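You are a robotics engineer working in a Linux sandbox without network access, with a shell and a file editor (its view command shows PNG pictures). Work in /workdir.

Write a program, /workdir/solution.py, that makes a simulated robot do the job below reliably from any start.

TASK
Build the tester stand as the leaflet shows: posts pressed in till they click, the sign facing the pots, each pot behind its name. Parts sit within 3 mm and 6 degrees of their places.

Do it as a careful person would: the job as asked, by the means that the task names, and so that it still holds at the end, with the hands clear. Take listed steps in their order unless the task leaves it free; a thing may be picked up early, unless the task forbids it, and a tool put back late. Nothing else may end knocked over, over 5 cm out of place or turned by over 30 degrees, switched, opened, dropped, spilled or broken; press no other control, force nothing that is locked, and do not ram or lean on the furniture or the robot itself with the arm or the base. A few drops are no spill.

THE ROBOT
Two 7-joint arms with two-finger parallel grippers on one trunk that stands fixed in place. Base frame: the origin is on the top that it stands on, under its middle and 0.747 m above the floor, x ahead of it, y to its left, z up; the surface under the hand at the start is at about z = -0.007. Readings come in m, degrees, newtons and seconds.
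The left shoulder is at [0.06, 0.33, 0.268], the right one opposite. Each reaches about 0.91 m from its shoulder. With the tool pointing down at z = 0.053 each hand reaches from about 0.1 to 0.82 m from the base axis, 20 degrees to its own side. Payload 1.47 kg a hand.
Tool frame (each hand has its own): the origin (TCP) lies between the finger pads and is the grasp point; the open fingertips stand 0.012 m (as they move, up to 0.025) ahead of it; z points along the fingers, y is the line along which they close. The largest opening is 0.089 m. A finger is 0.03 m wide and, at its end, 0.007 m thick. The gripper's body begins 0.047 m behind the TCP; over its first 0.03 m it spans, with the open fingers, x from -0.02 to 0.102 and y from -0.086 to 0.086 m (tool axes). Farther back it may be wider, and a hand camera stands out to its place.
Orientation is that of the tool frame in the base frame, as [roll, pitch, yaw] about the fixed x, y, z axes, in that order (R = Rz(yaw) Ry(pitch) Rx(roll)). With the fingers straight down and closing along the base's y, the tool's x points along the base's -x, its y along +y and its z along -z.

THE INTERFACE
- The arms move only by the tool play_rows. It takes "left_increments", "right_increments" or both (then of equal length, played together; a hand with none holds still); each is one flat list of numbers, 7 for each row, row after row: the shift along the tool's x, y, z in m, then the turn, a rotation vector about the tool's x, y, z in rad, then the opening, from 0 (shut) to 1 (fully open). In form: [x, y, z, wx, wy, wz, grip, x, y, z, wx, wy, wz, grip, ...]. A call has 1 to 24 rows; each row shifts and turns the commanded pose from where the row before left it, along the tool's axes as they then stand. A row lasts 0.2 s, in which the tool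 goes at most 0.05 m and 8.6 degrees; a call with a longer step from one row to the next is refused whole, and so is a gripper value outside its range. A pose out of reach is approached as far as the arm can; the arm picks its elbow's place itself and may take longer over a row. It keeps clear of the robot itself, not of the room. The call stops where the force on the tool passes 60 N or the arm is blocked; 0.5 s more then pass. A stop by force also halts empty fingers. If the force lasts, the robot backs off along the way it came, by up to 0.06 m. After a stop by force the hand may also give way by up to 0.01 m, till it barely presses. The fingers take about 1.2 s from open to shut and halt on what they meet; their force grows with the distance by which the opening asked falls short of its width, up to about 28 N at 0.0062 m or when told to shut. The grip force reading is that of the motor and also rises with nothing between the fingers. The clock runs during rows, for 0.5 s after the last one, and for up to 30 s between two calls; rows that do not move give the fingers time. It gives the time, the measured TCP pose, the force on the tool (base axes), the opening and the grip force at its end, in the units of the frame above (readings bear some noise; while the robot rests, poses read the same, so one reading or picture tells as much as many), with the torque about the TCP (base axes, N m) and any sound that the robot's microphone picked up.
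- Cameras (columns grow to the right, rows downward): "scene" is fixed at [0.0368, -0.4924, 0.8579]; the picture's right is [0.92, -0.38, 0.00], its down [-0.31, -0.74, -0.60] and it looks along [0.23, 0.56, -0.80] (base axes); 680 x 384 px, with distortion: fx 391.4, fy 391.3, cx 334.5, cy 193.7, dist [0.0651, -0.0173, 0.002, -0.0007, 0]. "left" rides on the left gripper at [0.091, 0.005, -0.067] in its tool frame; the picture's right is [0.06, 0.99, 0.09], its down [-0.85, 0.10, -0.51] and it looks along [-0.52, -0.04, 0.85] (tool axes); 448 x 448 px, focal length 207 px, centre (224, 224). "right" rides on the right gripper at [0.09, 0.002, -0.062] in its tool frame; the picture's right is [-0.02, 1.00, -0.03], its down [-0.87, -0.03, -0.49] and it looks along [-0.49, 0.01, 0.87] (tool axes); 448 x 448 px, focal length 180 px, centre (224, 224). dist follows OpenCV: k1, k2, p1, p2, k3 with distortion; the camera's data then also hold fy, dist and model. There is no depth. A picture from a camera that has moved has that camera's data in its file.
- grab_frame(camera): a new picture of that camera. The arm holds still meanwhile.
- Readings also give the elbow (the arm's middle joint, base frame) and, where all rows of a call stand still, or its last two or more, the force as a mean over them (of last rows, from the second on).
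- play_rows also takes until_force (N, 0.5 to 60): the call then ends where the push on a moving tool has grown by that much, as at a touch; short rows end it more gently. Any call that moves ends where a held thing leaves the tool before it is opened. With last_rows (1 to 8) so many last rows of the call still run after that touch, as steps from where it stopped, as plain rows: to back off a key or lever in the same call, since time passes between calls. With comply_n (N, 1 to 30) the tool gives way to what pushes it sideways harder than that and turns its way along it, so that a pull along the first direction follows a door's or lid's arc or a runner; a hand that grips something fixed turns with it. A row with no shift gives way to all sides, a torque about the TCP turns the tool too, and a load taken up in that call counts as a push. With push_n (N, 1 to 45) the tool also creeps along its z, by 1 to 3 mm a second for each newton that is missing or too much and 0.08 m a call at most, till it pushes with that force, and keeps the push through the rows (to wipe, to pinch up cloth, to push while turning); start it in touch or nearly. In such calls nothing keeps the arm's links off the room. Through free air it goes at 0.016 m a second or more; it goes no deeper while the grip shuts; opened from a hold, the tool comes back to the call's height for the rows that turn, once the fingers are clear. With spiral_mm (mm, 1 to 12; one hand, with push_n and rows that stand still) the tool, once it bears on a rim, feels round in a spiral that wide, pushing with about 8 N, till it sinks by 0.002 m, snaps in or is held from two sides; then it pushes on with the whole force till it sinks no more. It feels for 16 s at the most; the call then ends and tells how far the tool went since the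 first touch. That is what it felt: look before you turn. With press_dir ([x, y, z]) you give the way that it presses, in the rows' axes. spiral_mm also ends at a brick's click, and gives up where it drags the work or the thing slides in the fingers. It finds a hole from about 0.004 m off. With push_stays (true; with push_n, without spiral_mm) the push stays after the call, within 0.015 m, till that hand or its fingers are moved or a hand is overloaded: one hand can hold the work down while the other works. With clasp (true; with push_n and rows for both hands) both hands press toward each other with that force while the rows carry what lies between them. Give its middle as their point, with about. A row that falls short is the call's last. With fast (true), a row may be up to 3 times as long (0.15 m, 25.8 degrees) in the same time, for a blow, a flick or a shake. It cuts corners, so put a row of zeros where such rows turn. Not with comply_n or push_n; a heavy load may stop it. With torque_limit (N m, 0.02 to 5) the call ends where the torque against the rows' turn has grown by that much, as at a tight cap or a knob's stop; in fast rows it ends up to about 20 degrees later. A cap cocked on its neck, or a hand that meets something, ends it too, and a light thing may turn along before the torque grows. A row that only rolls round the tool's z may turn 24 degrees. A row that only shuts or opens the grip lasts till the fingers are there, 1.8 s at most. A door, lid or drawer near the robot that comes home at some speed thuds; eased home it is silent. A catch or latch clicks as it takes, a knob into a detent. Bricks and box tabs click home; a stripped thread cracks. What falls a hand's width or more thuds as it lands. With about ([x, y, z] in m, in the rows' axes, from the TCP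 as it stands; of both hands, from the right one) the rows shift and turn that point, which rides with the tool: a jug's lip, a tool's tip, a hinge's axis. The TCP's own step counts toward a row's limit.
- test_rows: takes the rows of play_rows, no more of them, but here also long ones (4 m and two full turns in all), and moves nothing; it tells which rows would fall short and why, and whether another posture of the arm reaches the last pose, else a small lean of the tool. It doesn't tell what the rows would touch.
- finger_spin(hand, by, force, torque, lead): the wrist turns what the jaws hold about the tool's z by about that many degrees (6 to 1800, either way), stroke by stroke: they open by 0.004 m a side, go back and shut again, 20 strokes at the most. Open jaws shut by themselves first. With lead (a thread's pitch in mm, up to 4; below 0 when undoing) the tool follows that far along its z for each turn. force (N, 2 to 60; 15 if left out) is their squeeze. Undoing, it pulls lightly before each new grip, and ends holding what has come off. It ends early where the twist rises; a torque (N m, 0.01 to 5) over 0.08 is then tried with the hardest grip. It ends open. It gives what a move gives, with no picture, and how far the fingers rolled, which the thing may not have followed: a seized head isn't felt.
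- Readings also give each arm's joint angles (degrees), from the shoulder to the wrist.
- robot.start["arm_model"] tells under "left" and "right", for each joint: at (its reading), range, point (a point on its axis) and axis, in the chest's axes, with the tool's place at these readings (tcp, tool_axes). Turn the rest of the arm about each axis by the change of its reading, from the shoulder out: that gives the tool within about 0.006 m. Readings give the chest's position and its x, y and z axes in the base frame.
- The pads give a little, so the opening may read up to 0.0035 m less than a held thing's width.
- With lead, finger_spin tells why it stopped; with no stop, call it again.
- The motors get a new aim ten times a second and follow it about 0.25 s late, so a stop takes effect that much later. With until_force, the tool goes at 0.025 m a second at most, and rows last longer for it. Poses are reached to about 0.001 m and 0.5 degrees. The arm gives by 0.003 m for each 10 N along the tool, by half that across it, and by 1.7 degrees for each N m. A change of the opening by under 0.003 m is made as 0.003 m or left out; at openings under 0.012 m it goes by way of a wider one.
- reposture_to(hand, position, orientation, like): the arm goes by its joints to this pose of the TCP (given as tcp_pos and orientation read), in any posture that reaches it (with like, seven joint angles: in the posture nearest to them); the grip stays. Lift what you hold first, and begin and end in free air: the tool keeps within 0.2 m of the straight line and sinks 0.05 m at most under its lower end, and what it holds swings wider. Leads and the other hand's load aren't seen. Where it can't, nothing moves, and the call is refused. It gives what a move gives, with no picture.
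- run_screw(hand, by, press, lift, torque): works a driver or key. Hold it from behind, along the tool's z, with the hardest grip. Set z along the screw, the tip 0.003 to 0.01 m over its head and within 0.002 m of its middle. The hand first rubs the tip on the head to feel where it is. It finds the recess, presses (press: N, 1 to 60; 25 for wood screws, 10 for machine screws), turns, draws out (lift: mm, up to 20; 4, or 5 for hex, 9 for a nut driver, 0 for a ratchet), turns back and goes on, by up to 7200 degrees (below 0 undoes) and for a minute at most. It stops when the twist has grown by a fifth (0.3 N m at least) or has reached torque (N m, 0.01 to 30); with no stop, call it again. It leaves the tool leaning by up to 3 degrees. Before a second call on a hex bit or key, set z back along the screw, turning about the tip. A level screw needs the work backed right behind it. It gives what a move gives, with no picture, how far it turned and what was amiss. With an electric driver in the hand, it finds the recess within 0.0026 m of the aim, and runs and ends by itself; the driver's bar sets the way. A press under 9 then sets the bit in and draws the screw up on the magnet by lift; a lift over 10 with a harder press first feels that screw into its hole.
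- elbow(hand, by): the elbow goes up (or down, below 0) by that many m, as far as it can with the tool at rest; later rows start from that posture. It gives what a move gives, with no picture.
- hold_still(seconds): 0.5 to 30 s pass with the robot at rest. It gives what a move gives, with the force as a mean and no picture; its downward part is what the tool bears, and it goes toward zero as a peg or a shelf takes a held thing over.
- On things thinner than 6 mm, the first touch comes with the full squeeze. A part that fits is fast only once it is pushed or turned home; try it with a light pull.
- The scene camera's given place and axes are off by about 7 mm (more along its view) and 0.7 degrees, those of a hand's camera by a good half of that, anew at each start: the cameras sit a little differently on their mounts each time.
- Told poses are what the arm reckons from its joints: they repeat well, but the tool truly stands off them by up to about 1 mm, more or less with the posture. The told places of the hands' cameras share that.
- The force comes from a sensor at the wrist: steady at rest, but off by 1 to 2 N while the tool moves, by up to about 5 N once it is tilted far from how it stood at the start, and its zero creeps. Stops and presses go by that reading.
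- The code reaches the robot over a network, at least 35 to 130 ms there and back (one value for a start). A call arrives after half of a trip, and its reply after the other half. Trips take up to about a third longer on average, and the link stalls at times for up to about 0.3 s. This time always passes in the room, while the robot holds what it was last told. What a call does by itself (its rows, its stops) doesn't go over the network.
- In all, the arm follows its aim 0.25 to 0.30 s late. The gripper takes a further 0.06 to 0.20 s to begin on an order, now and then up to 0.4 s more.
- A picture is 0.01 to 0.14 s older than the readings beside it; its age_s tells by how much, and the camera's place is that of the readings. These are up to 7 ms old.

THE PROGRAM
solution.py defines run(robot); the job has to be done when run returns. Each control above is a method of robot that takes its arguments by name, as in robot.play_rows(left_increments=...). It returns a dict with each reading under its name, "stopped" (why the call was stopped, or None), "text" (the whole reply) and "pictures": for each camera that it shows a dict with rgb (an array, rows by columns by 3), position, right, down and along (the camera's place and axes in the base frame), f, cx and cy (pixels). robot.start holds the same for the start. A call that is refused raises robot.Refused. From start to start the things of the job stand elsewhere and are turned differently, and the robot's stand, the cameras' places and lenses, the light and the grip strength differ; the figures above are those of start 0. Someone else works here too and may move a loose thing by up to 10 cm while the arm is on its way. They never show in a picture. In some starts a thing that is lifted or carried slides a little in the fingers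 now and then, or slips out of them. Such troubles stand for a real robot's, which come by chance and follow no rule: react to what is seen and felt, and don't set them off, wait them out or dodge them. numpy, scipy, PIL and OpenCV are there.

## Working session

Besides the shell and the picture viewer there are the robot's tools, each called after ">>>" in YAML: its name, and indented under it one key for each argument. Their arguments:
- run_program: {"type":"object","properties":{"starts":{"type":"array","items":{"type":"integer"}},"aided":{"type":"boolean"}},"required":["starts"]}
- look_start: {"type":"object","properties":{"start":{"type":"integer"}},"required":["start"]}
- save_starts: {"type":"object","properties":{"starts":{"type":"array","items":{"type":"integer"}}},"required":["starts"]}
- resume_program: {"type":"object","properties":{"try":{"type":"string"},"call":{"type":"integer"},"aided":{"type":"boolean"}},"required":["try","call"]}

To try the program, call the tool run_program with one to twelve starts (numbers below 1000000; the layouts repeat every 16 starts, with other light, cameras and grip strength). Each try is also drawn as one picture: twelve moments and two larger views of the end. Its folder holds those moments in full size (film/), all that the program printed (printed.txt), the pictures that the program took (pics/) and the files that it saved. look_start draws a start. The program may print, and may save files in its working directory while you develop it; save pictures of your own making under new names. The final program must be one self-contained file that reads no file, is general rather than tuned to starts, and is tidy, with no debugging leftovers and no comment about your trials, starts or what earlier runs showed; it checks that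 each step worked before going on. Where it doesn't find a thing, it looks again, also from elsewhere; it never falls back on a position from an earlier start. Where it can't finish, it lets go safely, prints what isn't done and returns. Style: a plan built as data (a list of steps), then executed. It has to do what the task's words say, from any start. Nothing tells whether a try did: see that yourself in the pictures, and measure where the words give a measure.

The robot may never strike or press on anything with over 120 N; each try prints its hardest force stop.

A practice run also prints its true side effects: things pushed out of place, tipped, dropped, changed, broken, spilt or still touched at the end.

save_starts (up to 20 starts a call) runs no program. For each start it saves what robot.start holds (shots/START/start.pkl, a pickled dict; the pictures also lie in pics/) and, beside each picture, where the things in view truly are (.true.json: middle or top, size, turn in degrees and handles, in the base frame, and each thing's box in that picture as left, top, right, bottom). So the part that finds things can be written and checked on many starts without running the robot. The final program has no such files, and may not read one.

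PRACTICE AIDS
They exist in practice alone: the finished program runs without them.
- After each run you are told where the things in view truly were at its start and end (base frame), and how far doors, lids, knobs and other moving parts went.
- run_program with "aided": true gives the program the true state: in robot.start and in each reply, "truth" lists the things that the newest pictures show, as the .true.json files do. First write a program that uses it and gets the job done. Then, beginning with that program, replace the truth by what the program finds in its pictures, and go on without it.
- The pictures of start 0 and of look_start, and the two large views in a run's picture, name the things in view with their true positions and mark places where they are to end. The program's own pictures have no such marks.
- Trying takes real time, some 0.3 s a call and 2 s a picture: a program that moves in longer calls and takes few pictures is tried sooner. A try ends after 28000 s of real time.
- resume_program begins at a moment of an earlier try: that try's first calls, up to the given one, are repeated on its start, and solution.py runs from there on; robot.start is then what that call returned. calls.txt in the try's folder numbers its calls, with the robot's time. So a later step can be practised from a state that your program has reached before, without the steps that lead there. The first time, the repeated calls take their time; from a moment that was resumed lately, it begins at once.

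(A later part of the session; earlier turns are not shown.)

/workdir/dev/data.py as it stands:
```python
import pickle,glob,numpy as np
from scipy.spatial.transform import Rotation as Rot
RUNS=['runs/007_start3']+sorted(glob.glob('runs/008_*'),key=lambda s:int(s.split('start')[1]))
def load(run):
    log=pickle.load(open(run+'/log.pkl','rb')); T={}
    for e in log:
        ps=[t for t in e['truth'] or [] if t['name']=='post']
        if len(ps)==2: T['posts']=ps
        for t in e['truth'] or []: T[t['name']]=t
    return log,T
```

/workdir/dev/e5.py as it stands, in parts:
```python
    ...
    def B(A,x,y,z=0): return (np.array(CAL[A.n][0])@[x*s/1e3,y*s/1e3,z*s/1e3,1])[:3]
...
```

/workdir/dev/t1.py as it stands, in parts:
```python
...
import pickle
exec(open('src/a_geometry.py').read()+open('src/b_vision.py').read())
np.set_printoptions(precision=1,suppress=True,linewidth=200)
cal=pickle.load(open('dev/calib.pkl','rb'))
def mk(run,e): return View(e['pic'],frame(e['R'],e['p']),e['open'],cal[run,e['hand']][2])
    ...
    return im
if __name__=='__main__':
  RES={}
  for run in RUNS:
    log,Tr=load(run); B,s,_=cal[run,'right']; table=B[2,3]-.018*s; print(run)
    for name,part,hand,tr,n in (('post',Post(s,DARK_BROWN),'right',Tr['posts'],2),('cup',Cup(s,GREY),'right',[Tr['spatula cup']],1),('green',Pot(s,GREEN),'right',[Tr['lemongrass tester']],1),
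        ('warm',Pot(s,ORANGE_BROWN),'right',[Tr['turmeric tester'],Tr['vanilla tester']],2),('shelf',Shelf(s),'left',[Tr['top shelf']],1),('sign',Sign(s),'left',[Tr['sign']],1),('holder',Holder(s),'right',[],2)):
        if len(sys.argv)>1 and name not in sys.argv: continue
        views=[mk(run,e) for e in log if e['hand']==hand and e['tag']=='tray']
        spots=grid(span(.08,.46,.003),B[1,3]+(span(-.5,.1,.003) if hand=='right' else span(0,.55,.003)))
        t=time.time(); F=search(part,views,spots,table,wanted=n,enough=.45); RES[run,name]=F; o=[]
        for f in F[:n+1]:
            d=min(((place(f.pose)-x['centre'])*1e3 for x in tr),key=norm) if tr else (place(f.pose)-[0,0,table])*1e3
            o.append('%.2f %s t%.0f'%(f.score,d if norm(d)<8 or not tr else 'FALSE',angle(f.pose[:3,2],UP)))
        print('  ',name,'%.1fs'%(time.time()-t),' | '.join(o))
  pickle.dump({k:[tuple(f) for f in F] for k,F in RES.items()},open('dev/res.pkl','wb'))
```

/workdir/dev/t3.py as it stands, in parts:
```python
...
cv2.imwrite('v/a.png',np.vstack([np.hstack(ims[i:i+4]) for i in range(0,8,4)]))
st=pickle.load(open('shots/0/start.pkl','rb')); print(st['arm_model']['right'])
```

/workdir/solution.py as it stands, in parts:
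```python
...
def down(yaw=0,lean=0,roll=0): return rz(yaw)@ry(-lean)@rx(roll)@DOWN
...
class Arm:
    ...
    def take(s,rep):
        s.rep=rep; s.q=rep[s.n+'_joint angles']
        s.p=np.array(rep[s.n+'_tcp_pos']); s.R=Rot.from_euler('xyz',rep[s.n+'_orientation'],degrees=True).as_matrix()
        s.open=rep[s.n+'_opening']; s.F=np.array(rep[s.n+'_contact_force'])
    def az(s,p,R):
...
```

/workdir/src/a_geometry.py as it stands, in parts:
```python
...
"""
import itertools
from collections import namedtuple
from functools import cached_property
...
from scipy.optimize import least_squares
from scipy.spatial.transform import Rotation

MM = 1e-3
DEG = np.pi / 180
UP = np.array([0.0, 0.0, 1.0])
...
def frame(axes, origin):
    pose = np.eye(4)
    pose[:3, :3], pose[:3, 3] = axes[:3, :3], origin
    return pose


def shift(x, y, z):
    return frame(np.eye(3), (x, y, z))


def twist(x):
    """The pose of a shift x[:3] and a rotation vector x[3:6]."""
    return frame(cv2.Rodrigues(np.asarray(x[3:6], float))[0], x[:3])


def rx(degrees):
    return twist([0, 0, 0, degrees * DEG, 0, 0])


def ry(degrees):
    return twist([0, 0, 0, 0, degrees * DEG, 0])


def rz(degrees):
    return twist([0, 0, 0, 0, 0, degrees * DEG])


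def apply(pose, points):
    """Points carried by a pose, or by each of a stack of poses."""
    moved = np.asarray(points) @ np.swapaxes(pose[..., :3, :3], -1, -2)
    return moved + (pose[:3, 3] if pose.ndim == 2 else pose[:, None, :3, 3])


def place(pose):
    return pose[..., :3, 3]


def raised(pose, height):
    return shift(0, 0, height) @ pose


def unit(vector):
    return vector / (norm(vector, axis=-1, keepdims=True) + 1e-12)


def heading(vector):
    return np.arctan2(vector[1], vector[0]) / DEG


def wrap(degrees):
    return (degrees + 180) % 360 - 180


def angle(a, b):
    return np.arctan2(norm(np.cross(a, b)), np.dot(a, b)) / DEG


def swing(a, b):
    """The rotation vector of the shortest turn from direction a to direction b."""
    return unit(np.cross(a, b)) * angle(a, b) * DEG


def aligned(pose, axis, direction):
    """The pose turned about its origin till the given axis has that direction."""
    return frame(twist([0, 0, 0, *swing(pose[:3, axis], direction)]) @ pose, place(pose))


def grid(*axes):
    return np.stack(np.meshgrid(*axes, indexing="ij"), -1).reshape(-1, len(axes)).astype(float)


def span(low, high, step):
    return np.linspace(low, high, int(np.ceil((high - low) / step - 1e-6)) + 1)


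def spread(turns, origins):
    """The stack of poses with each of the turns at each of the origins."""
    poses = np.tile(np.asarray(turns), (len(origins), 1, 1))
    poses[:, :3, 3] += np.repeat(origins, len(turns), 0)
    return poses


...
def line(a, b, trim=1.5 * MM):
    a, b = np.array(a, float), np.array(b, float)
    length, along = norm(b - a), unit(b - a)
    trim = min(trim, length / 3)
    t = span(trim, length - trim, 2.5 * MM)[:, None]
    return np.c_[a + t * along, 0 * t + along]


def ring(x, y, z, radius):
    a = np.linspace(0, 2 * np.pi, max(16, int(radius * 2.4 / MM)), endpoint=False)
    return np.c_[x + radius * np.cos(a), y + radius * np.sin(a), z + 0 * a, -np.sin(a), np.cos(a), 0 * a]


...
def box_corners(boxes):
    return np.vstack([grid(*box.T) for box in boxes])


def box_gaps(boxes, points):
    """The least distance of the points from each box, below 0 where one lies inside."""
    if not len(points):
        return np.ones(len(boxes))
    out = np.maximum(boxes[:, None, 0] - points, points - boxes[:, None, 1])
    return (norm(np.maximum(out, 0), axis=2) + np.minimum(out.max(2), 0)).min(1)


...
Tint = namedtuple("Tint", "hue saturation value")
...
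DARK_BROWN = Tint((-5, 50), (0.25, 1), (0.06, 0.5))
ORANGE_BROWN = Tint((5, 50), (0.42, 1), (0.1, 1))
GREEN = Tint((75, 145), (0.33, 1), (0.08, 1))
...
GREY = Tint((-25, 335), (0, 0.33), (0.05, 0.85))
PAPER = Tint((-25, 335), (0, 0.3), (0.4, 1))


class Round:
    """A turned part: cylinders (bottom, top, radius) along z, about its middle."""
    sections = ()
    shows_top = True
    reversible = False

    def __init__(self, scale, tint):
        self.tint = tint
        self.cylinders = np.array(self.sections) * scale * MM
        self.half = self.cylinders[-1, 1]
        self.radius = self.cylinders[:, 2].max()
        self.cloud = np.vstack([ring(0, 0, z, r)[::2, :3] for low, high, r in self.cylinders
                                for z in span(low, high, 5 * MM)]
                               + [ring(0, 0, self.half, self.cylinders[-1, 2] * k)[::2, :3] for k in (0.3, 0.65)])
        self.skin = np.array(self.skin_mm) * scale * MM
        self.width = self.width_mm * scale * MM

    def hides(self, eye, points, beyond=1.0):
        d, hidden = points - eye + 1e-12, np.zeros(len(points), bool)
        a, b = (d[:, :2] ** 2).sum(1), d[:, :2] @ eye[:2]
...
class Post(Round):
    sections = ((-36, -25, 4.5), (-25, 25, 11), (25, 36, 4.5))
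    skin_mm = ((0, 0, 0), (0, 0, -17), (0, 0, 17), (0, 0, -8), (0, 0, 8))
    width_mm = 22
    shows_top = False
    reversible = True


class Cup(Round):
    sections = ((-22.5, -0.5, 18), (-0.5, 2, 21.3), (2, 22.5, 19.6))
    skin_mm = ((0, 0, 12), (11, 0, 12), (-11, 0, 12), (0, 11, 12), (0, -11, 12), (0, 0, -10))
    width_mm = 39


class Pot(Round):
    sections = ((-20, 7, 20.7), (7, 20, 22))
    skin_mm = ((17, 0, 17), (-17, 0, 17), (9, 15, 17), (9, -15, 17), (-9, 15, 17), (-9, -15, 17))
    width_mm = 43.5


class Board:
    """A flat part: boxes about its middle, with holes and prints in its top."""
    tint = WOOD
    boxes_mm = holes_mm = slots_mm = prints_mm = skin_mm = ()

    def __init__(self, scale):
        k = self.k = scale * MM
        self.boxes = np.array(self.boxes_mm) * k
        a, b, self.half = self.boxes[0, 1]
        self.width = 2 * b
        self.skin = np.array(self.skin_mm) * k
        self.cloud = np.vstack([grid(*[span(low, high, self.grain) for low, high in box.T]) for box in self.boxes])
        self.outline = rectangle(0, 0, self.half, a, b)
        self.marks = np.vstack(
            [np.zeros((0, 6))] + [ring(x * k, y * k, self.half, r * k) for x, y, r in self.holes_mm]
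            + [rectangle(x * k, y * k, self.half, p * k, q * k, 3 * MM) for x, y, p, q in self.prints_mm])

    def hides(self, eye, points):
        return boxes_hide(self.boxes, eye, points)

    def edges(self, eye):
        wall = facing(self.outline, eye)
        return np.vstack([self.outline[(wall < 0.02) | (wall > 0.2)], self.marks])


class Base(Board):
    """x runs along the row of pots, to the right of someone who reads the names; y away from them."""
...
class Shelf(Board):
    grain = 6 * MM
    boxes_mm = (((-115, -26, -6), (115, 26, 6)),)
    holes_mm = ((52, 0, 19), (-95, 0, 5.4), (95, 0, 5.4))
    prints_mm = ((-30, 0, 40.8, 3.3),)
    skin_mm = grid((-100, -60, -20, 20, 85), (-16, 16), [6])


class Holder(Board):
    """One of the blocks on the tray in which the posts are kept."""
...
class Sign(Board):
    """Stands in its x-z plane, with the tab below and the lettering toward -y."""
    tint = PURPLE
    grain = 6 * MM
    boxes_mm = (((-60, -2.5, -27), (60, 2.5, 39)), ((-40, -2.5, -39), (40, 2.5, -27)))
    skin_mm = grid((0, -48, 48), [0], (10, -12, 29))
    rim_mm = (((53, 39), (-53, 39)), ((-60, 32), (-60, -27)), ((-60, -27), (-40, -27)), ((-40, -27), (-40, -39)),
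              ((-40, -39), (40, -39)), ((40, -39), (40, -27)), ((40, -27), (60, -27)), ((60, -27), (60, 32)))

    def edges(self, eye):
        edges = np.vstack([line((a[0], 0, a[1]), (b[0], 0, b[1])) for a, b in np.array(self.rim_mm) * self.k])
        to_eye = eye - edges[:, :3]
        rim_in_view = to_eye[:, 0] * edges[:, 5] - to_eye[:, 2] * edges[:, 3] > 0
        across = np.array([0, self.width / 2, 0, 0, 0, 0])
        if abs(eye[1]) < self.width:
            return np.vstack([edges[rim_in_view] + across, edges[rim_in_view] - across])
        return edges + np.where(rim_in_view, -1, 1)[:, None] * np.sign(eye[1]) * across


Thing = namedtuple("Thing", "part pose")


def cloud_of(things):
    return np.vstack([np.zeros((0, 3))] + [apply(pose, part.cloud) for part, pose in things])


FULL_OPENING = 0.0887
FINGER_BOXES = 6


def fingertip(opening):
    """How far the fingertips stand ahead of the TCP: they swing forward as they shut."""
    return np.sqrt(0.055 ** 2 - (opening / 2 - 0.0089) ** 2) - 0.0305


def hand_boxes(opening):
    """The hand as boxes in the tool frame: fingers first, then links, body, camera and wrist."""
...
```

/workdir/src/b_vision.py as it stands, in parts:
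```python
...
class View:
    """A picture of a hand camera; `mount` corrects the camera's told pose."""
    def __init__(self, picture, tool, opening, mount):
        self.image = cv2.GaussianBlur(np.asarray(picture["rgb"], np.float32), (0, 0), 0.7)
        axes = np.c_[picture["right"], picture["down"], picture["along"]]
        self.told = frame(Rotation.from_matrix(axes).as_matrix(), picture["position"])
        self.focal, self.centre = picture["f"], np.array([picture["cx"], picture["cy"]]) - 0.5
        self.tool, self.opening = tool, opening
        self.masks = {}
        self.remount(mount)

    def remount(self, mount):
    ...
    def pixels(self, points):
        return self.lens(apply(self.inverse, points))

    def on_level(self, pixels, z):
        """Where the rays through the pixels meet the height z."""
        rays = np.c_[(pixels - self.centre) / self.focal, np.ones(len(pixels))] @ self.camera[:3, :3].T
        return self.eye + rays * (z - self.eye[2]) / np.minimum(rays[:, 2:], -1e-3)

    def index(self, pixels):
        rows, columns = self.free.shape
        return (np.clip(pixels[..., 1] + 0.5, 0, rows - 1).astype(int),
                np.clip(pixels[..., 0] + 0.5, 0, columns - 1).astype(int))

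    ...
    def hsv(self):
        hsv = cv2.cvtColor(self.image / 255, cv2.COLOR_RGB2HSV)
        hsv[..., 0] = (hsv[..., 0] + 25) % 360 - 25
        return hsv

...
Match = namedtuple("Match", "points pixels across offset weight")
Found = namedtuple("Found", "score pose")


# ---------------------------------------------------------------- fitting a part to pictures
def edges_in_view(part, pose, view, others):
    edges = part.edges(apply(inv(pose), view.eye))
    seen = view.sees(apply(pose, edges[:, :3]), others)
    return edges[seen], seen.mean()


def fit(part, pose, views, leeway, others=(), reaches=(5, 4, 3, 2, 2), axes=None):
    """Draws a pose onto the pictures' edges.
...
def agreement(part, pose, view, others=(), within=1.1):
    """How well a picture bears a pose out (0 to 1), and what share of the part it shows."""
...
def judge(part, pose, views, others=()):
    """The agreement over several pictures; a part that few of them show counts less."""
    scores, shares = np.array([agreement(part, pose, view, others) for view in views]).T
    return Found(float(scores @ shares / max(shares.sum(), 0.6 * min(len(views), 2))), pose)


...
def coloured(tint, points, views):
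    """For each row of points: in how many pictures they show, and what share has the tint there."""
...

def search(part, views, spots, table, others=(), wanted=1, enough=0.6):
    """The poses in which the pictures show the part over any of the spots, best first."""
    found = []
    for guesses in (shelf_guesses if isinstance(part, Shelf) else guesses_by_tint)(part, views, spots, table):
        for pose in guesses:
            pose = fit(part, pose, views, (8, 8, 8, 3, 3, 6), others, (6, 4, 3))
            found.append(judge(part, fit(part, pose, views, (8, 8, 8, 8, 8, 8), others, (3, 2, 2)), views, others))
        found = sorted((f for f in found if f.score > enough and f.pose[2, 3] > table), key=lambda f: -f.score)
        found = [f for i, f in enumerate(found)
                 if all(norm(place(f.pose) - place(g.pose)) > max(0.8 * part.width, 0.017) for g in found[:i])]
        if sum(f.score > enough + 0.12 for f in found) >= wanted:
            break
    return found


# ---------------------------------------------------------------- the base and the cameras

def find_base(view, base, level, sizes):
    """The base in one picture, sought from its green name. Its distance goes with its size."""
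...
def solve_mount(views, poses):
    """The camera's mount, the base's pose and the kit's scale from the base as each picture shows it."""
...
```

View /workdir/v/a.png

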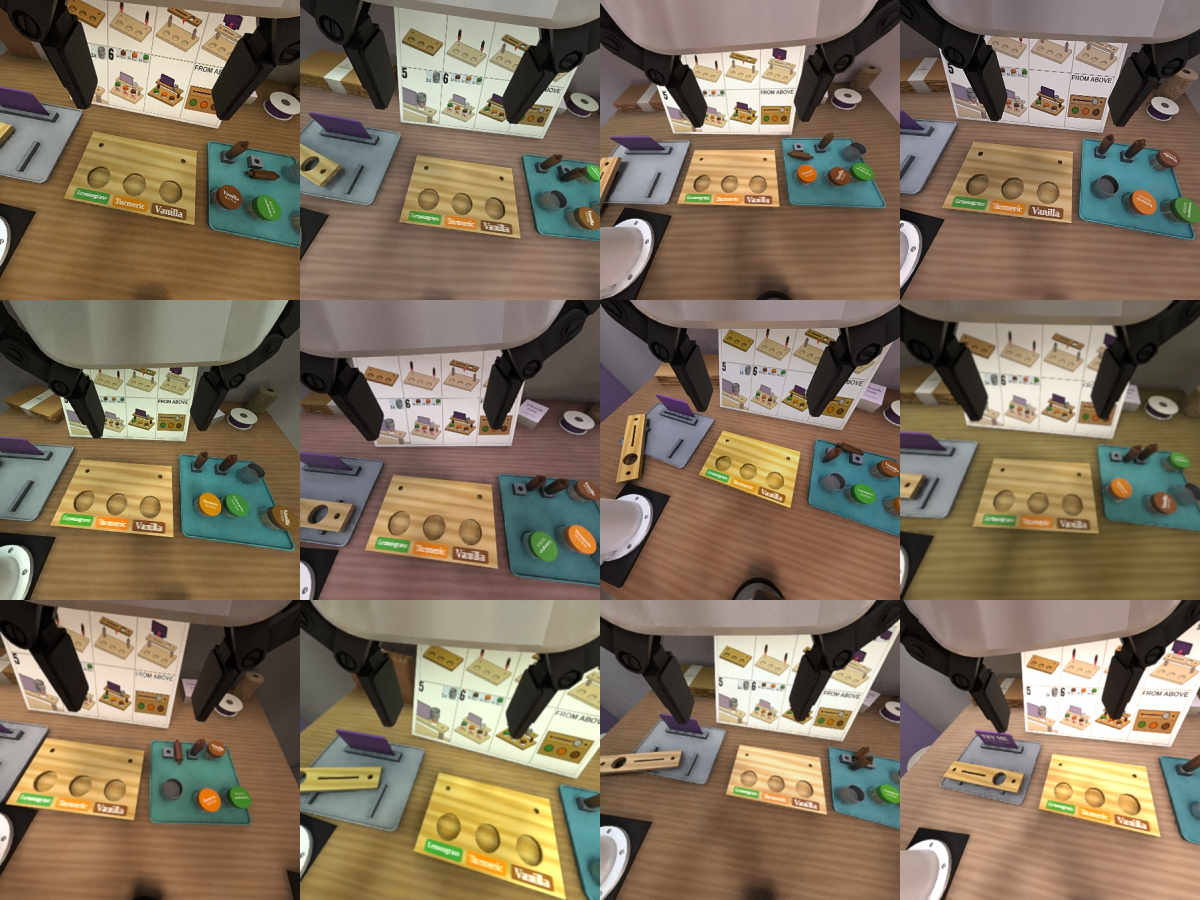

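```bash
cd /workdir && export OPENBLAS_NUM_THREADS=1 && python3 - <<'EOF'
import re
p='src/a_geometry.py'; s=open(p).read()
s=s.replace("((-36, -25, 4.5), (-25, 25, 11), (25, 36, 4.5))","((-35.7, -24.5, 4.3), (-24.5, 24.5, 10.7), (24.5, 35.7, 4.3))")
s=s.replace("((-22.5, -0.5, 18), (-0.5, 2, 21.3), (2, 22.5, 19.6))","((-22.2, -0.3, 17.8), (-0.3, 2.6, 21.2), (2.6, 22.2, 18.9))")
s=s.replace("((-20, 7, 20.7), (7, 20, 22))","((-19.2, 7, 21), (7, 19.5, 21.7))")
s=s.replace('''    rim_mm = (((53, 39), (-53, 39)), ((-60, 32), (-60, -27)), ((-60, -27), (-40, -27)), ((-40, -27), (-40, -39)),
              ((-40, -39), (40, -39)), ((40, -39), (40, -27)), ((40, -27), (60, -27)), ((60, -27), (60, 32)))

    def edges(self, eye):
        edges = np.vstack([line((a[0], 0, a[1]), (b[0], 0, b[1])) for a, b in np.array(self.rim_mm) * self.k])
        to_eye = eye - edges[:, :3]
        rim_in_view = to_eye[:, 0] * edges[:, 5] - to_eye[:, 2] * edges[:, 3] > 0
        across = np.array([0, self.width / 2, 0, 0, 0, 0])
        if abs(eye[1]) < self.width:
            return np.vstack([edges[rim_in_view] + across, edges[rim_in_view] - across])
        return edges + np.where(rim_in_view, -1, 1)[:, None] * np.sign(eye[1]) * across
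''','''    rim_mm = (((53, 39), (-53, 39)), ((-60, 32), (-60, -27)), ((-60, -27), (-40, -27)),
              ((40, -27), (60, -27)), ((60, -27), (60, 32)))

    def edges(self, eye):
        edges = np.vstack([line((a[0], 0, a[1]), (b[0], 0, b[1])) for a, b in np.array(self.rim_mm) * self.k])
        to_eye = eye - edges[:, :3]
        rim_in_view = to_eye[:, 0] * edges[:, 5] - to_eye[:, 2] * edges[:, 3] > 0
        near = np.array([0, np.copysign(self.width / 2, eye[1]), 0, 0, 0, 0])
        edges = [edges[rim_in_view] - near, edges[rim_in_view | (abs(eye[1]) > 3 * self.width)] + near]
        for side in (-1, 1):
            corner = np.array([52 * side, 0, 31]) * self.k
            out = side * unit(np.cross((0, 1, 0), eye - corner))
            if out[2] > -0.2:
                edges.append([(*(corner + 8 * self.k * out + (0, y * MM, 0)), 0, 1, 0) for y in span(-1, 1, 0.4)])
        return np.vstack(edges)


class Leaflet:
    """The instructions, which lean back from their foot along x."""
    width, height, lean = 0.43, 0.35, 35

    def __init__(self):
        self.cloud = self.sheet(span(-0.55, 0.55, 0.04), span(0, 1, 0.04))

    def sheet(self, across, up):
        return apply(rx(-self.lean), grid(across, [0], up) * (self.width, 0, self.height))

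    def hides(self, eye, points):
        return np.zeros(len(points), bool)
''')
open(p,'w').write(s)
p='src/b_vision.py'; s=open(p).read()
a=s.index('def search('); b=s.index('# ---------------------------------------------------------------- the base and')
s=s[:a]+'''def overlap(a, b):
    """Whether two things take up much the same room."""
    return cKDTree(cloud_of([a])).query(apply(b.pose, b.part.skin))[0].mean() < 0.45 * max(a.part.width, 0.02)


def settle(part, pose, views, others, reaches=(6, 4, 3)):
    """Fits a resting part: level if the pictures allow, since most things rest so, else tilted."""
    axis = np.argmax(abs(pose[2, :3]))
    level = aligned(pose, axis, UP * np.sign(pose[2, axis]))
    level = fit(part, level, views, (8, 8, 8, 0.01, 0.01, 8), others, reaches + (2,))
    tilted = fit(part, pose, views, (8, 8, 8, 4, 4, 8), others, reaches + (3, 2, 2))
    level, tilted = judge(part, level, views, others), judge(part, tilted, views, others)
    return tilted if tilted.score > level.score + 0.04 else level


def search(part, views, spots, table, others=(), wanted=1):
    """The poses in which the pictures show the part over any of the spots, best first."""
    found = []
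    for guesses in (shelf_guesses if isinstance(part, Shelf) else guesses_by_tint)(part, views, spots, table):
        found += [settle(part, pose, views, others) for pose in guesses]
        found = sorted((f for f in found if f.score > LIKELY and f.pose[2, 3] > table), key=lambda f: -f.score)
        taken = [thing for thing in others if isinstance(thing.part, Round) and not isinstance(part, Holder)]
        found = [f for i, f in enumerate(found) if not any(
            overlap(thing, Thing(part, f.pose)) for thing in taken + [Thing(part, g.pose) for g in found[:i]])]
        if sum(f.score > SURE for f in found) >= wanted:
            break
    return found


def find_leaflet(views, table):
    """The leaflet's pose: where the pictures show paper inside its outline and none outside."""
    leaflet = Leaflet()
    poses = spread([rz(a) for a in range(-110, -69, 4)], grid(span(0.3, 0.6, 0.01), span(-0.3, 0.5, 0.02), [table]))
    score = 0
    for sign in (1, -1):
        for points in (leaflet.sheet(span(-0.45, 0.45, 0.06), [0.04 * sign]),
                       leaflet.sheet((0.05 * sign - 0.5, 0.5 - 0.05 * sign), span(0.05, 0.4, 0.05))):
            shown, share = coloured(PAPER, apply(poses, points), views)
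            score = score + sign * np.where(shown > 0.5, share, 0.5)
    return Thing(leaflet, poses[score.argmax()])


'''+s[b:]
s=s.replace('Found = namedtuple("Found", "score pose")\n','Found = namedtuple("Found", "score pose")\nLIKELY, SURE = 0.5, 0.8\n')
open(p,'w').write(s)
p='src/a_geometry.py'; s=open(p).read()
s=s.replace("from scipy.spatial.transform","from scipy.spatial import cKDTree\nfrom scipy.spatial.transform")
open(p,'w').write(s)
p='dev/t1.py'; s=open(p).read()
a=s.index("if __name__")
s=s[:a]+'''if __name__=='__main__':
  RES={}
  for run in RUNS:
    log,Tr=load(run); B,s,_=cal[run,'right']; table=B[2,3]-.018*s; print(run[9:],end=' '); others=[]
    if len(sys.argv)==1:
        L=find_leaflet([mk(run,e) for e in log if e['tag'] in('first','base') and e['hand']=='left'],table); t=Tr['tester stand leaflet']
        print('leaf',(place(L.pose)-apply(shift(*t['centre'])@rz(t['yaw']),[0,-t['size'][1]/2,0]))[:2]*1e3,round(heading(L.pose[:3,0])-t['yaw']),end=' ')
    for name,part,hand,tr,n in (('green',Pot(s,GREEN),'right',[Tr['lemongrass tester']],1),
        ('warm',Pot(s,ORANGE_BROWN),'right',[Tr['turmeric tester'],Tr['vanilla tester']],2),('cup',Cup(s,GREY),'right',[Tr['spatula cup']],1),('post',Post(s,DARK_BROWN),'right',Tr['posts'],2),('shelf',Shelf(s),'left',[Tr['top shelf']],1),('sign',Sign(s),'left',[Tr['sign']],1)):
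        if len(sys.argv)>1 and name not in sys.argv: continue
        views=[mk(run,e) for e in log if e['hand']==hand and e['tag']=='tray']
        spots=grid(span(.1,.46,.003),B[1,3]+(span(-.5,.1,.003) if hand=='right' else span(0,.55,.003)))
        t=time.time(); F=search(part,views,spots,table,others,wanted=n); RES[run,name]=F; o=[]
        others+=[Thing(part,f.pose) for f in F[:n]]
        for f in F[:n+1]:
            d=min(((place(f.pose)-x['centre'])*1e3 for x in tr),key=norm)
            o.append('%.2f %s t%.0f'%(f.score,'%.0f/%.0f'%(norm(d[:2]),d[2]) if norm(d)<8 else 'F',angle(f.pose[:3,2],UP)))
        print('|',name,', '.join(o).replace(' t0','').replace('0.','.'),end=' ')
    print()
  pickle.dump({k:[tuple(f) for f in F] for k,F in RES.items()},open('dev/res.pkl','wb'))
'''
open(p,'w').write(s)
EOF
time python3 dev/t1.py
```

```text
start3 leaf [  8.5 -17.2] -5 | green .87 1/0 | warm .95 0/0, .85 1/-0 t3 | cup .91 1/-0 | post .87 1/0, .87 1/1, .87 0/1 | shelf 1.00 0/1 | sign 1.00 1/0 t1 
start0 leaf [-104.7   21.3] -1 | green .93 1/-1 | warm .99 1/-0, .94 1/-1 | cup .91 2/-3 t5 | post .92 1/-1, .91 2/-1 t5, .91 1/-0 | shelf 1.00 1/0 t6 | sign .90 0/-0 
start1 leaf [  1.1 -17.5] 3 | green .92 0/-1 | warm .96 0/0, .85 0/-2 | cup .97 1/-1 t3 | post .91 1/-1 t3, .90 1/-1 t3 | shelf 1.00 2/-2 t7 | sign .87 1/1 
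start2 leaf [-9.1 11.6] -2 | green .92 1/0 | warm .91 1/0, .91 1/0 | cup .91 1/-2 | post .97 1/-0, .97 1/-0, .96 1/-0 | shelf 1.00 1/-1 t5 | sign .90 0/-0 
start4 leaf [  0.5 -16.4] 3 | green .86 1/-0 t1 | warm .88 0/0, .82 1/0 t2, .65 F t2 | cup .95 1/0 | post .94 1/-1 t3, .94 1/-0 t3, .93 1/-1 t3 | shelf .98 1/1 | sign .98 0/-0 
start5 leaf [-97.7  56.5] -8 | green .89 4/-3 t7 | warm .95 1/-1, .77 0/-0, .61 F t90 | cup .90 1/-3 | post .93 3/-2 t6, .87 1/-3, .86 1/-3 | shelf .99 1/-1 | sign .92 1/-0 
start7 leaf [-8.  -6.7] 1 | green .89 2/2 t1 | warm .95 1/2, .89 3/3 t6 | cup .92 1/3 t2 | post .93 1/2 t2, .90 1/3 t85, .55 F t90 | shelf 1.00 1/-1 t7 | sign 1.00 1/0 
start9 leaf [ -6.5 -26.2] -1 | green .93 1/-1 t8 | warm .94 1/-0, .94 2/-1 t11 | cup .92 1/-0 | post .94 1/-1, .94 1/-1, .91 1/-1 | shelf 1.00 1/0 | sign .89 1/-1 
start10 leaf [-2.4 -1.1] 3 | green .83 1/-2 | warm .91 1/-1, .83 1/-0 | cup .85 1/-3 | post .91 1/-2, .90 1/-2, .89 1/-2 | shelf 1.00 1/-1 t6 | sign .94 1/-0 t1 
start11 leaf [ 6.4 26.4] 2 | green .87 1/-1 | warm .92 1/-1, .88 0/-1 | cup .92 1/-3 | post .94 1/-1 t4, .94 1/-1 t4, .91 1/-2 t4 | shelf .98 1/-1 t5 | sign .91 1/-2 
start12 leaf [-11.1 -12.1] -1 | green .91 1/-2, .53 F | warm .94 1/-2 t2, .87 0/-1, .69 F | cup .97 1/-1 t1 | post .96 0/0, .96 0/-0, .96 0/0 | shelf 1.00 0/1 | sign .96 1/1 t1 
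start13 leaf [ -4.2 -10.1] 3 | green .92 1/0 | warm .97 1/0, .91 1/1 | cup .90 1/-1 | post .94 2/0 t3, .94 2/0 t3, .92 2/0 t6 | shelf 1.00 0/-0 | sign .94 1/1 
start15 leaf [  7.3 -18.1] 4 | green .92 0/0 t1 | warm .91 1/-0, .88 1/0 | cup .94 1/1 | post .90 1/-1 t1, .90 2/0 t5 | shelf .99 1/-2 | sign .98 1/-1 t2 
real	0m47.112s
user	0m44.789s
sys	0m2.518s
```

```bash
cd /workdir && export OPENBLAS_NUM_THREADS=1 && python3 - <<'EOF'
p='src/b_vision.py'; s=open(p).read()
s=s.replace('''    return cKDTree(cloud_of([a])).query(apply(b.pose, b.part.skin))[0].mean() < 0.45 * max(a.part.width, 0.02)
''','''    apart = norm(apply(a.pose, a.part.core)[:, None] - apply(b.pose, b.part.core), axis=2).min()
    return apart < max(0.35 * (a.part.width + b.part.width), 0.012)
''')
s=s.replace("level.score + 0.04 else level","level.score + (0.08 if isinstance(part, Round) else 0.03) else level")
a=s.index('def find_leaflet('); b=s.index('# ---------------------------------------------------------------- the base and')
s=s[:a]+'''def find_leaflet(views, table):
    """The leaflet: where the pictures are whiter inside its outline than outside."""
    leaflet = Leaflet()
    poses = spread([rz(a) for a in range(-110, -69, 4)], grid(span(0.3, 0.6, 0.01), span(-0.3, 0.5, 0.02), [table]))
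    foot = [leaflet.sheet(span(-0.45, 0.45, 0.06), [up]) for up in (0.03, -0.03)]
    sides = [leaflet.sheet((-out, out), span(0.05, 0.4, 0.05)) for out in (0.45, 0.55)]
    score = 0
    for view, (inner, outer) in itertools.product(views, (foot, sides)):
        inner, outer = (view.index(view.pixels(apply(poses, points))) for points in (inner, outer))
        white = view.image.min(2)
        score = score + (np.minimum(white[inner] - white[outer], 100) * view.free[inner] * view.free[outer]).mean(1)
    return Thing(leaflet, poses[score.argmax()])


'''+s[b:]
open(p,'w').write(s)
p='src/a_geometry.py'; s=open(p).read()
s=s.replace("from scipy.spatial import cKDTree\n","").replace("PAPER = Tint((-25, 335), (0, 0.3), (0.4, 1))\n","")
s=s.replace('''        self.width = self.width_mm * scale * MM
''','''        self.width = self.width_mm * scale * MM
        self.core = grid([0], [0], np.linspace(-0.6, 0.6, 5) * self.half)
        self.same = np.array([rz(a) for a in range(0, 360, 10)])
''')
s=s.replace('''        self.tint = tint
''','''        self.tint, self.k = tint, scale * MM
''')
s=s.replace('''    shows_top = True
    reversible = False
''','''    shows_top = True
    reversible = False
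    along_mm = (0,)
''')
s=s.replace("    width_mm = 22\n","    width_mm = 22\n    tips_mm = (-6, 1, -13)\n").replace("    width_mm = 39\n","    width_mm = 38.6\n    tips_mm = (6, 10)\n").replace("    width_mm = 43.5\n","    width_mm = 43.2\n    tips_mm = (0, 6)\n")
s=s.replace('''    boxes_mm = holes_mm = slots_mm = prints_mm = skin_mm = ()
''','''    boxes_mm = holes_mm = prints_mm = skin_mm = ()
    core = np.zeros((1, 3))
    same = np.eye(4)[None]
    reversible = False
''')
s=s.replace('''    skin_mm = grid((-100, -60, -20, 20, 85), (-16, 16), [6])
''','''    skin_mm = grid((-100, -60, -20, 20, 85), (-16, 16), [6])
    along_mm = (0, -20, 20, -40, 40, -60, 60, -80, 80)
    tips_mm = (-4.5,)
''')
s=s.replace('''    skin_mm = grid((0, -48, 48), [0], (10, -12, 29))
''','''    skin_mm = grid((0, -48, 48), [0], (10, -12, 29))
    along_mm = (0, -20, 20)
    tips_mm = (6,)
''')
open(p,'w').write(s)
EOF
python3 dev/t1.py | sed 's/| green.*| post/| post/; s/| shelf.*//'; cat runs/009_start13/calls.txt | head -12; ls runs/009_start13/pics | head -8; df -h /workdir | tail -1
```

```text
start3 leaf [ -1.5 -17.2] -1 | post .98 0/-0 t90, .87 1/0, .67 F t90 
start0 leaf [ 15.3 -18.7] -1 | post .92 1/-1, .89 2/-1 t7 
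start1 leaf [  1.1 -17.5] 3 | post .94 0/-0 t90, .91 1/-1 t3, .63 F t86 
start2 leaf [ 0.9 -8.4] 2 | post .97 1/-0, .95 1/-1 t1 
start4 leaf [  0.5 -16.4] 3 | post .88 0/-1, .88 1/-1 
start5 leaf [ 12.3 -83.5] 0 | post .93 3/-2 t6, .87 1/-3 
start7 leaf [-8.  -6.7] 1 | post .88 0/2, .86 1/3 t90, .55 F t90 
start9 leaf [  3.5 -26.2] -1 | post .94 1/-1, .91 1/-1 
start10 leaf [-2.4 -1.1] 3 | post .91 1/-2, .89 1/-1 t90, .56 F t90 
start11 leaf [ -3.6 -33.6] 2 | post .94 1/-1 t4, .88 2/-2 t5 
start12 leaf [ -1.1 -12.1] -1 | post .97 1/-1 t90, .96 0/0, .66 F t90 
start13 leaf [  5.8 -30.1] -1 | post .92 2/0 t6, .87 1/-1 
start15 leaf [-2.7 21.9] 0 | post .90 2/0 t5, .86 0/-1 
1 2.4 s play_rows
2 4.0 s reposture_to
3 7.5 s play_rows
4 9.5 s play_rows
5 11.4 s reposture_to
6 13.3 s play_rows
7 15.2 s play_rows
8 15.3 s grab_frame
9 17.2 s play_rows
10 19.3 s play_rows
11 19.5 s grab_frame
12 21.5 s play_rows
000_left.json
000_left.png
000_right.json
000_right.png
000_scene.json
000_scene.png
010_right.json
010_right.png
/dev/vda        252G  1.8G   80G   3% /
```

```bash
cd /workdir && cat > src/c_motion.py <<'EOF'

# ---------------------------------------------------------------- the arms

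DOWN = ry(180)
UPPER_ARM, FOREARM, WRIST_OFFSET, TOOL_LENGTH = 0.298, 0.351, 0.076, 0.247
INNER_REACH = 0.24
SIDE_STIFFNESS = 6.7 / MM


class Trouble(Exception):
    """A step went wrong in a way that another attempt may mend."""


def pointing(yaw, lean=0):
    """The fingers down; at yaw 0 the camera is on the robot's side, and a lean tips them away from it."""
    return rz(yaw) @ ry(-lean) @ DOWN


def tilt_and_yaw(pose):
    tilt = swing(-UP, pose[:3, 2])
    return tilt, heading((twist([0, 0, 0, *-tilt]) @ pose @ DOWN)[:3, 0])


def step_between(a, b):
    """The shift and rotation vector from pose a to pose b, in the axes of a."""
    step = inv(a) @ b
    return np.r_[place(step), Rotation.from_matrix(step[:3, :3]).as_rotvec()]


def distance(a, b):
    """How far two poses are apart, in mm and in degrees."""
    step = step_between(a, b)
    return np.array([norm(step[:3]) / MM, norm(step[3:]) / DEG])


def dot(a, b):
    return (a * b).sum(-1, keepdims=True)


def gaps(boxes, pose, cloud):
    """box_gaps for boxes that ride on a pose; points far from all of them are passed over."""
    points = apply(inv(pose), cloud)
    near = ((points > boxes[:, 0].min(0) - 0.03) & (points < boxes[:, 1].max(0) + 0.03)).all(1)
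    return box_gaps(boxes, points[near])


Posture = namedtuple("Posture", "stretch elbow bend roll flipped")


class Arm:
    """One arm. `pose` is the tool's measured pose, `aim` the commanded one."""

    def __init__(self, robot, name):
        self.robot, self.name, self.side = robot, name, 1 if name == "left" else -1
        self.shoulder = np.add(robot.start["chest position"], robot.start["arm_model"][name]["point"][0])
        self.mount, self.clicks, self.parked = np.eye(4), 0, False
        self.read(robot.start)
        self.aim, self.grip = self.pose, self.opening
        self.eye = apply(inv(self.pose), robot.start["pictures"][name]["position"])

    def read(self, reply):
        def reading(key):
            return np.array(reply[f"{self.name}_{key}"], float)

        turn = Rotation.from_euler("xyz", reading("orientation"), degrees=True)
        self.pose = frame(turn.as_matrix(), reading("tcp_pos"))
        self.force, self.opening = reading("contact_force"), float(reading("opening"))
        self.roll, self.elbow = reading("joint angles")[6], reading("elbow")
        self.clicks += any(word in str(reply.get("heard")) for word in ("snap", "click"))

    def view(self):
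        picture = self.robot.grab_frame(camera=self.name)["pictures"][self.name]
        return View(picture, self.pose, self.opening, self.mount)

    def bearing(self, point):
        return heading(point - self.shoulder)

    def posture(self, poses):
        """How the arm stands at a pose, or at each of a stack of poses, with its elbow up."""
        x, y, z = (poses[..., :3, k] for k in range(3))
        flange = place(poses) - TOOL_LENGTH * z - self.shoulder
        forearm = unit(unit(flange * (1, 1, 0)) - 0.5 * UP)
        for _ in range(4):
            wrist = flange - WRIST_OFFSET * unit(forearm - z * dot(forearm, z))
            stretch, out = norm(wrist, axis=-1, keepdims=True), unit(wrist)
            along = np.clip((UPPER_ARM ** 2 - FOREARM ** 2 + stretch ** 2) / (2 * stretch), -UPPER_ARM, UPPER_ARM)
            across = unit(np.cross(UP, wrist))
            elbow = out * along + np.cross(out, across) * np.sqrt(UPPER_ARM ** 2 - along ** 2)
            forearm = unit(wrist - elbow)
        roll = self.side * np.arctan2(dot(forearm, y), dot(forearm, x))
        flipped = (dot(np.cross(forearm, z), across) < 0) | (dot(unit(np.cross(UP, flange)), across) < 0.5)
        return Posture(stretch[..., 0], elbow + self.shoulder, np.arccos(dot(forearm, z)[..., 0]) / DEG,
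                       roll[..., 0] / DEG, flipped[..., 0])

    def strain(self, poses):
        """How awkward each pose is for the arm; infinite where it is out of the question."""
        stretch, _, bend, roll, flipped = self.posture(poses)
        tilt = np.arccos(np.clip(-poses[..., 2, 2], -1, 1)) / DEG
        strain = (tilt / 50) ** 2 + tilt / 60 + abs(roll) / 600 + np.maximum(abs(roll) - 130, 0) / 20
        strain += np.maximum(35 - bend, 0) / 10 + np.maximum(0.15 - stretch, 0) / 0.015
        possible = (tilt < 96) & (abs(roll) < 165) & (bend > 12) & (stretch > 0.095) & (stretch < 0.63) & ~flipped
        return np.where(possible, strain, np.inf)

    def outward(self, pose):
        """The pose, moved away from the shoulder if it is too near for the hand to turn there."""
        out = (place(pose) - self.shoulder) * (1, 1, 0)
        return shift(*unit(out) * max(0, INNER_REACH - norm(out))) @ pose

    def crossing(self, start, end, roll):
        """Waypoints from one pose to another that turn the way in which the wrist has room."""
        (tilt, yaw), (end_tilt, end_yaw) = tilt_and_yaw(start), tilt_and_yaw(end)
        bearings = [self.bearing(apply(pose, (0, 0, -TOOL_LENGTH))) for pose in (start, end)]
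        rough = self.side * (self.posture(end).roll - roll) + wrap(bearings[1] - bearings[0])
        turn = rough + wrap(end_yaw - yaw - rough)
        if (distance(start, end) < (150, 15)).all() and abs(turn) < 15:
            return [end]
        a, b = place(self.outward(start)), place(self.outward(end))
        shares = np.linspace(0, 1, 2 + int(max(abs(turn) / 48, norm(b - a) / 0.16)))
        return [self.outward(twist([*(a + (b - a) * t), *(tilt + (end_tilt - tilt) * t)]) @ pointing(yaw + turn * t))
                for t in shares] + [end]

    def arch(self, start, end, roll, height):
        """Waypoints up to a height, across, and down."""
        a, b = (raised(pose, max(0, height - pose[2, 3])) for pose in (start, end))
        return [a, *self.crossing(a, b, roll), end]

    def rows(self, poses):
        steps = [step_between(a, b) for a, b in zip([self.aim, *poses], poses)]
        grip = min(1.0, self.grip / FULL_OPENING)
        return {f"{self.name}_increments": [float(value) for step in steps for value in (*step, grip)]}

    def reaches(self, waypoints):
        poses = [b for a, b in zip([self.aim, *waypoints], waypoints) if distance(a, b).max() > 0.1]
        while len(poses) > 24:
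            del poses[1 + int(np.argmin([distance(a, b).sum() for a, b in zip(poses, poses[2:])]))]
        try:
            return not poses or "every row is in reach" in self.robot.test_rows(**self.rows(poses))["text"]
        except self.robot.Refused:
            return False

    def divided(self, waypoints, pace):
        """The waypoints cut into rows of at most pace mm."""
        poses = []
        for a, b in zip([self.aim, *waypoints], waypoints):
            count = int(np.ceil((distance(a, b) / (pace, 8.2)).max() - 1e-4))
            poses += [a @ twist(step_between(a, b) * (k + 1) / count) for k in range(count)]
        return poses

    def play(self, poses, **options):
        """Plays a row for each pose; gives the reason if the robot stops before the last."""
        for start in range(0, len(poses), 24):
            reply = self.robot.play_rows(**self.rows(poses[start:start + 24]), **options)
            self.read(reply)
            if reply["stopped"]:
                return reply["stopped"]
            self.aim = poses[start:start + 24][-1]
        return None

    def move(self, *waypoints, pace=40):
        """Goes through free air, and makes sure that it has arrived."""
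        stopped = self.play(self.divided(waypoints, pace) + [waypoints[-1]])
        miss = distance(self.pose, waypoints[-1])
        if stopped or (miss > (1.2, 0.8)).any():
            self.aim = self.pose
        if stopped or (miss > (8, 4)).any():
            raise Trouble(f"the {self.name} arm stopped: {stopped or 'it fell short'}")

    def steady(self, pose):
        """Goes to a pose close by, then takes up what the joints' friction leaves over."""
        self.move(pose, pace=10)
        if (distance(self.pose, pose) > (0.3, 0.3)).any():
            self.play([self.aim @ inv(self.pose) @ pose] * 2)
        self.aim = frame(pose, (*place(pose)[:2], self.pose[2, 3]))

    def lower(self, depth, force, pace):
        """Goes straight down, but stops at a touch; tells whether it touched."""
        stopped = self.play(self.divided([raised(self.aim, -depth)], pace), until_force=force)
        if stopped:
            self.aim = raised(self.aim, self.pose[2, 3] - self.aim[2, 3])
        return bool(stopped)

    def push(self, free_force, limit):
        """Pushes down harder and harder, giving way to the sides, till it clicks or the limit is reached."""
        clicks, start = self.clicks, self.pose
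        for _ in range(16):
            load = self.force - free_force
            if self.clicks > clicks or load[2] > limit or distance(start, self.pose)[0] > 12:
                break
            self.play([shift(*0.8 * load[:2] / SIDE_STIFFNESS, -1.6 * MM) @ self.aim] * 2)

    def rise(self, height, pace=20):
        """Goes straight up, also out of a touch."""
        stopped = self.play(self.divided([raised(self.aim, height)], pace) + [raised(self.aim, height)])
        if stopped or (distance(self.pose, self.aim) > (1.2, 0.8)).any():
            self.aim = self.pose

    def open_to(self, width):
        self.grip = width
        self.play([self.aim] * 2)

    def unfold(self, pose):
        """Goes to a pose by the joints, into the posture with the elbow up."""
        like = [-self.side * self.bearing(place(pose)), -35, 0, 145, 0, 70, self.posture(pose).roll]
        orientation = Rotation.from_matrix(pose[:3, :3]).as_euler("xyz", degrees=True)
        self.read(self.robot.reposture_to(hand=self.name, position=place(pose).tolist(),
                                          orientation=orientation.tolist(), like=[float(a) for a in like]))
        self.aim = self.pose

    def raise_elbow(self):
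        droop = self.posture(self.pose).elbow[2] - self.elbow[2]
        if droop > 0.03:
            with contextlib.suppress(self.robot.Refused):
                self.read(self.robot.elbow(hand=self.name, by=float(droop)))

    def outlook(self, target, yaw, reach, lean=0):
        """The pose from which the camera sees the target beside the fingers, from that far."""
        turn = pointing(yaw, lean)
        return self.outward(frame(turn, target - apply(turn, self.eye + reach * ry(-18)[:3, 2])))

    def travel(self, end, cloud, load=None):
        """Goes to a pose by the lowest arch that keeps the hand and its load clear of the cloud."""
        riders = [(hand_boxes(max(self.grip, self.opening)), np.eye(4))]
        if load:
            riders.append((np.array([[load.part.cloud.min(0), load.part.cloud.max(0)]]), load.pose))
        for height in np.arange(min(self.aim[2, 3], end[2, 3], 0.33), 0.34, 0.012):
            waypoints = self.arch(self.aim, end, self.roll, height)
            poses = self.divided(waypoints[:-1], 40)[len(self.divided(waypoints[:1], 40)):] + waypoints[:1]
            if all(gaps(boxes, pose @ seat, cloud).min() > 0.018 for pose in poses for boxes, seat in riders):
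                break
        self.parked = False
        self.move(*waypoints, pace=30 if load else 45)


# ---------------------------------------------------------------- choosing grips

PAD_MIDDLE = 14 * MM
PAD_CORNERS = np.array([(11, 14), (16, 10.5)]) * MM
Site = namedtuple("Site", "pose cloud floor")
Option = namedtuple("Option", "cost tool opening")


def holds(part, sideways):
    """Ways to hold a part: a cost, and the tool's pose in the part's frame."""
    leans = (35, 42, 50, 60, 70, 80, 90) if sideways else (0, 8, 16, 24)
    for (rank, tips), along, lean in itertools.product(enumerate(part.tips_mm), part.along_mm, leans):
        sine, cosine = np.sin(lean * DEG), np.cos(lean * DEG)
        height = tips * part.k + (PAD_CORNERS @ (sine, cosine)).max()
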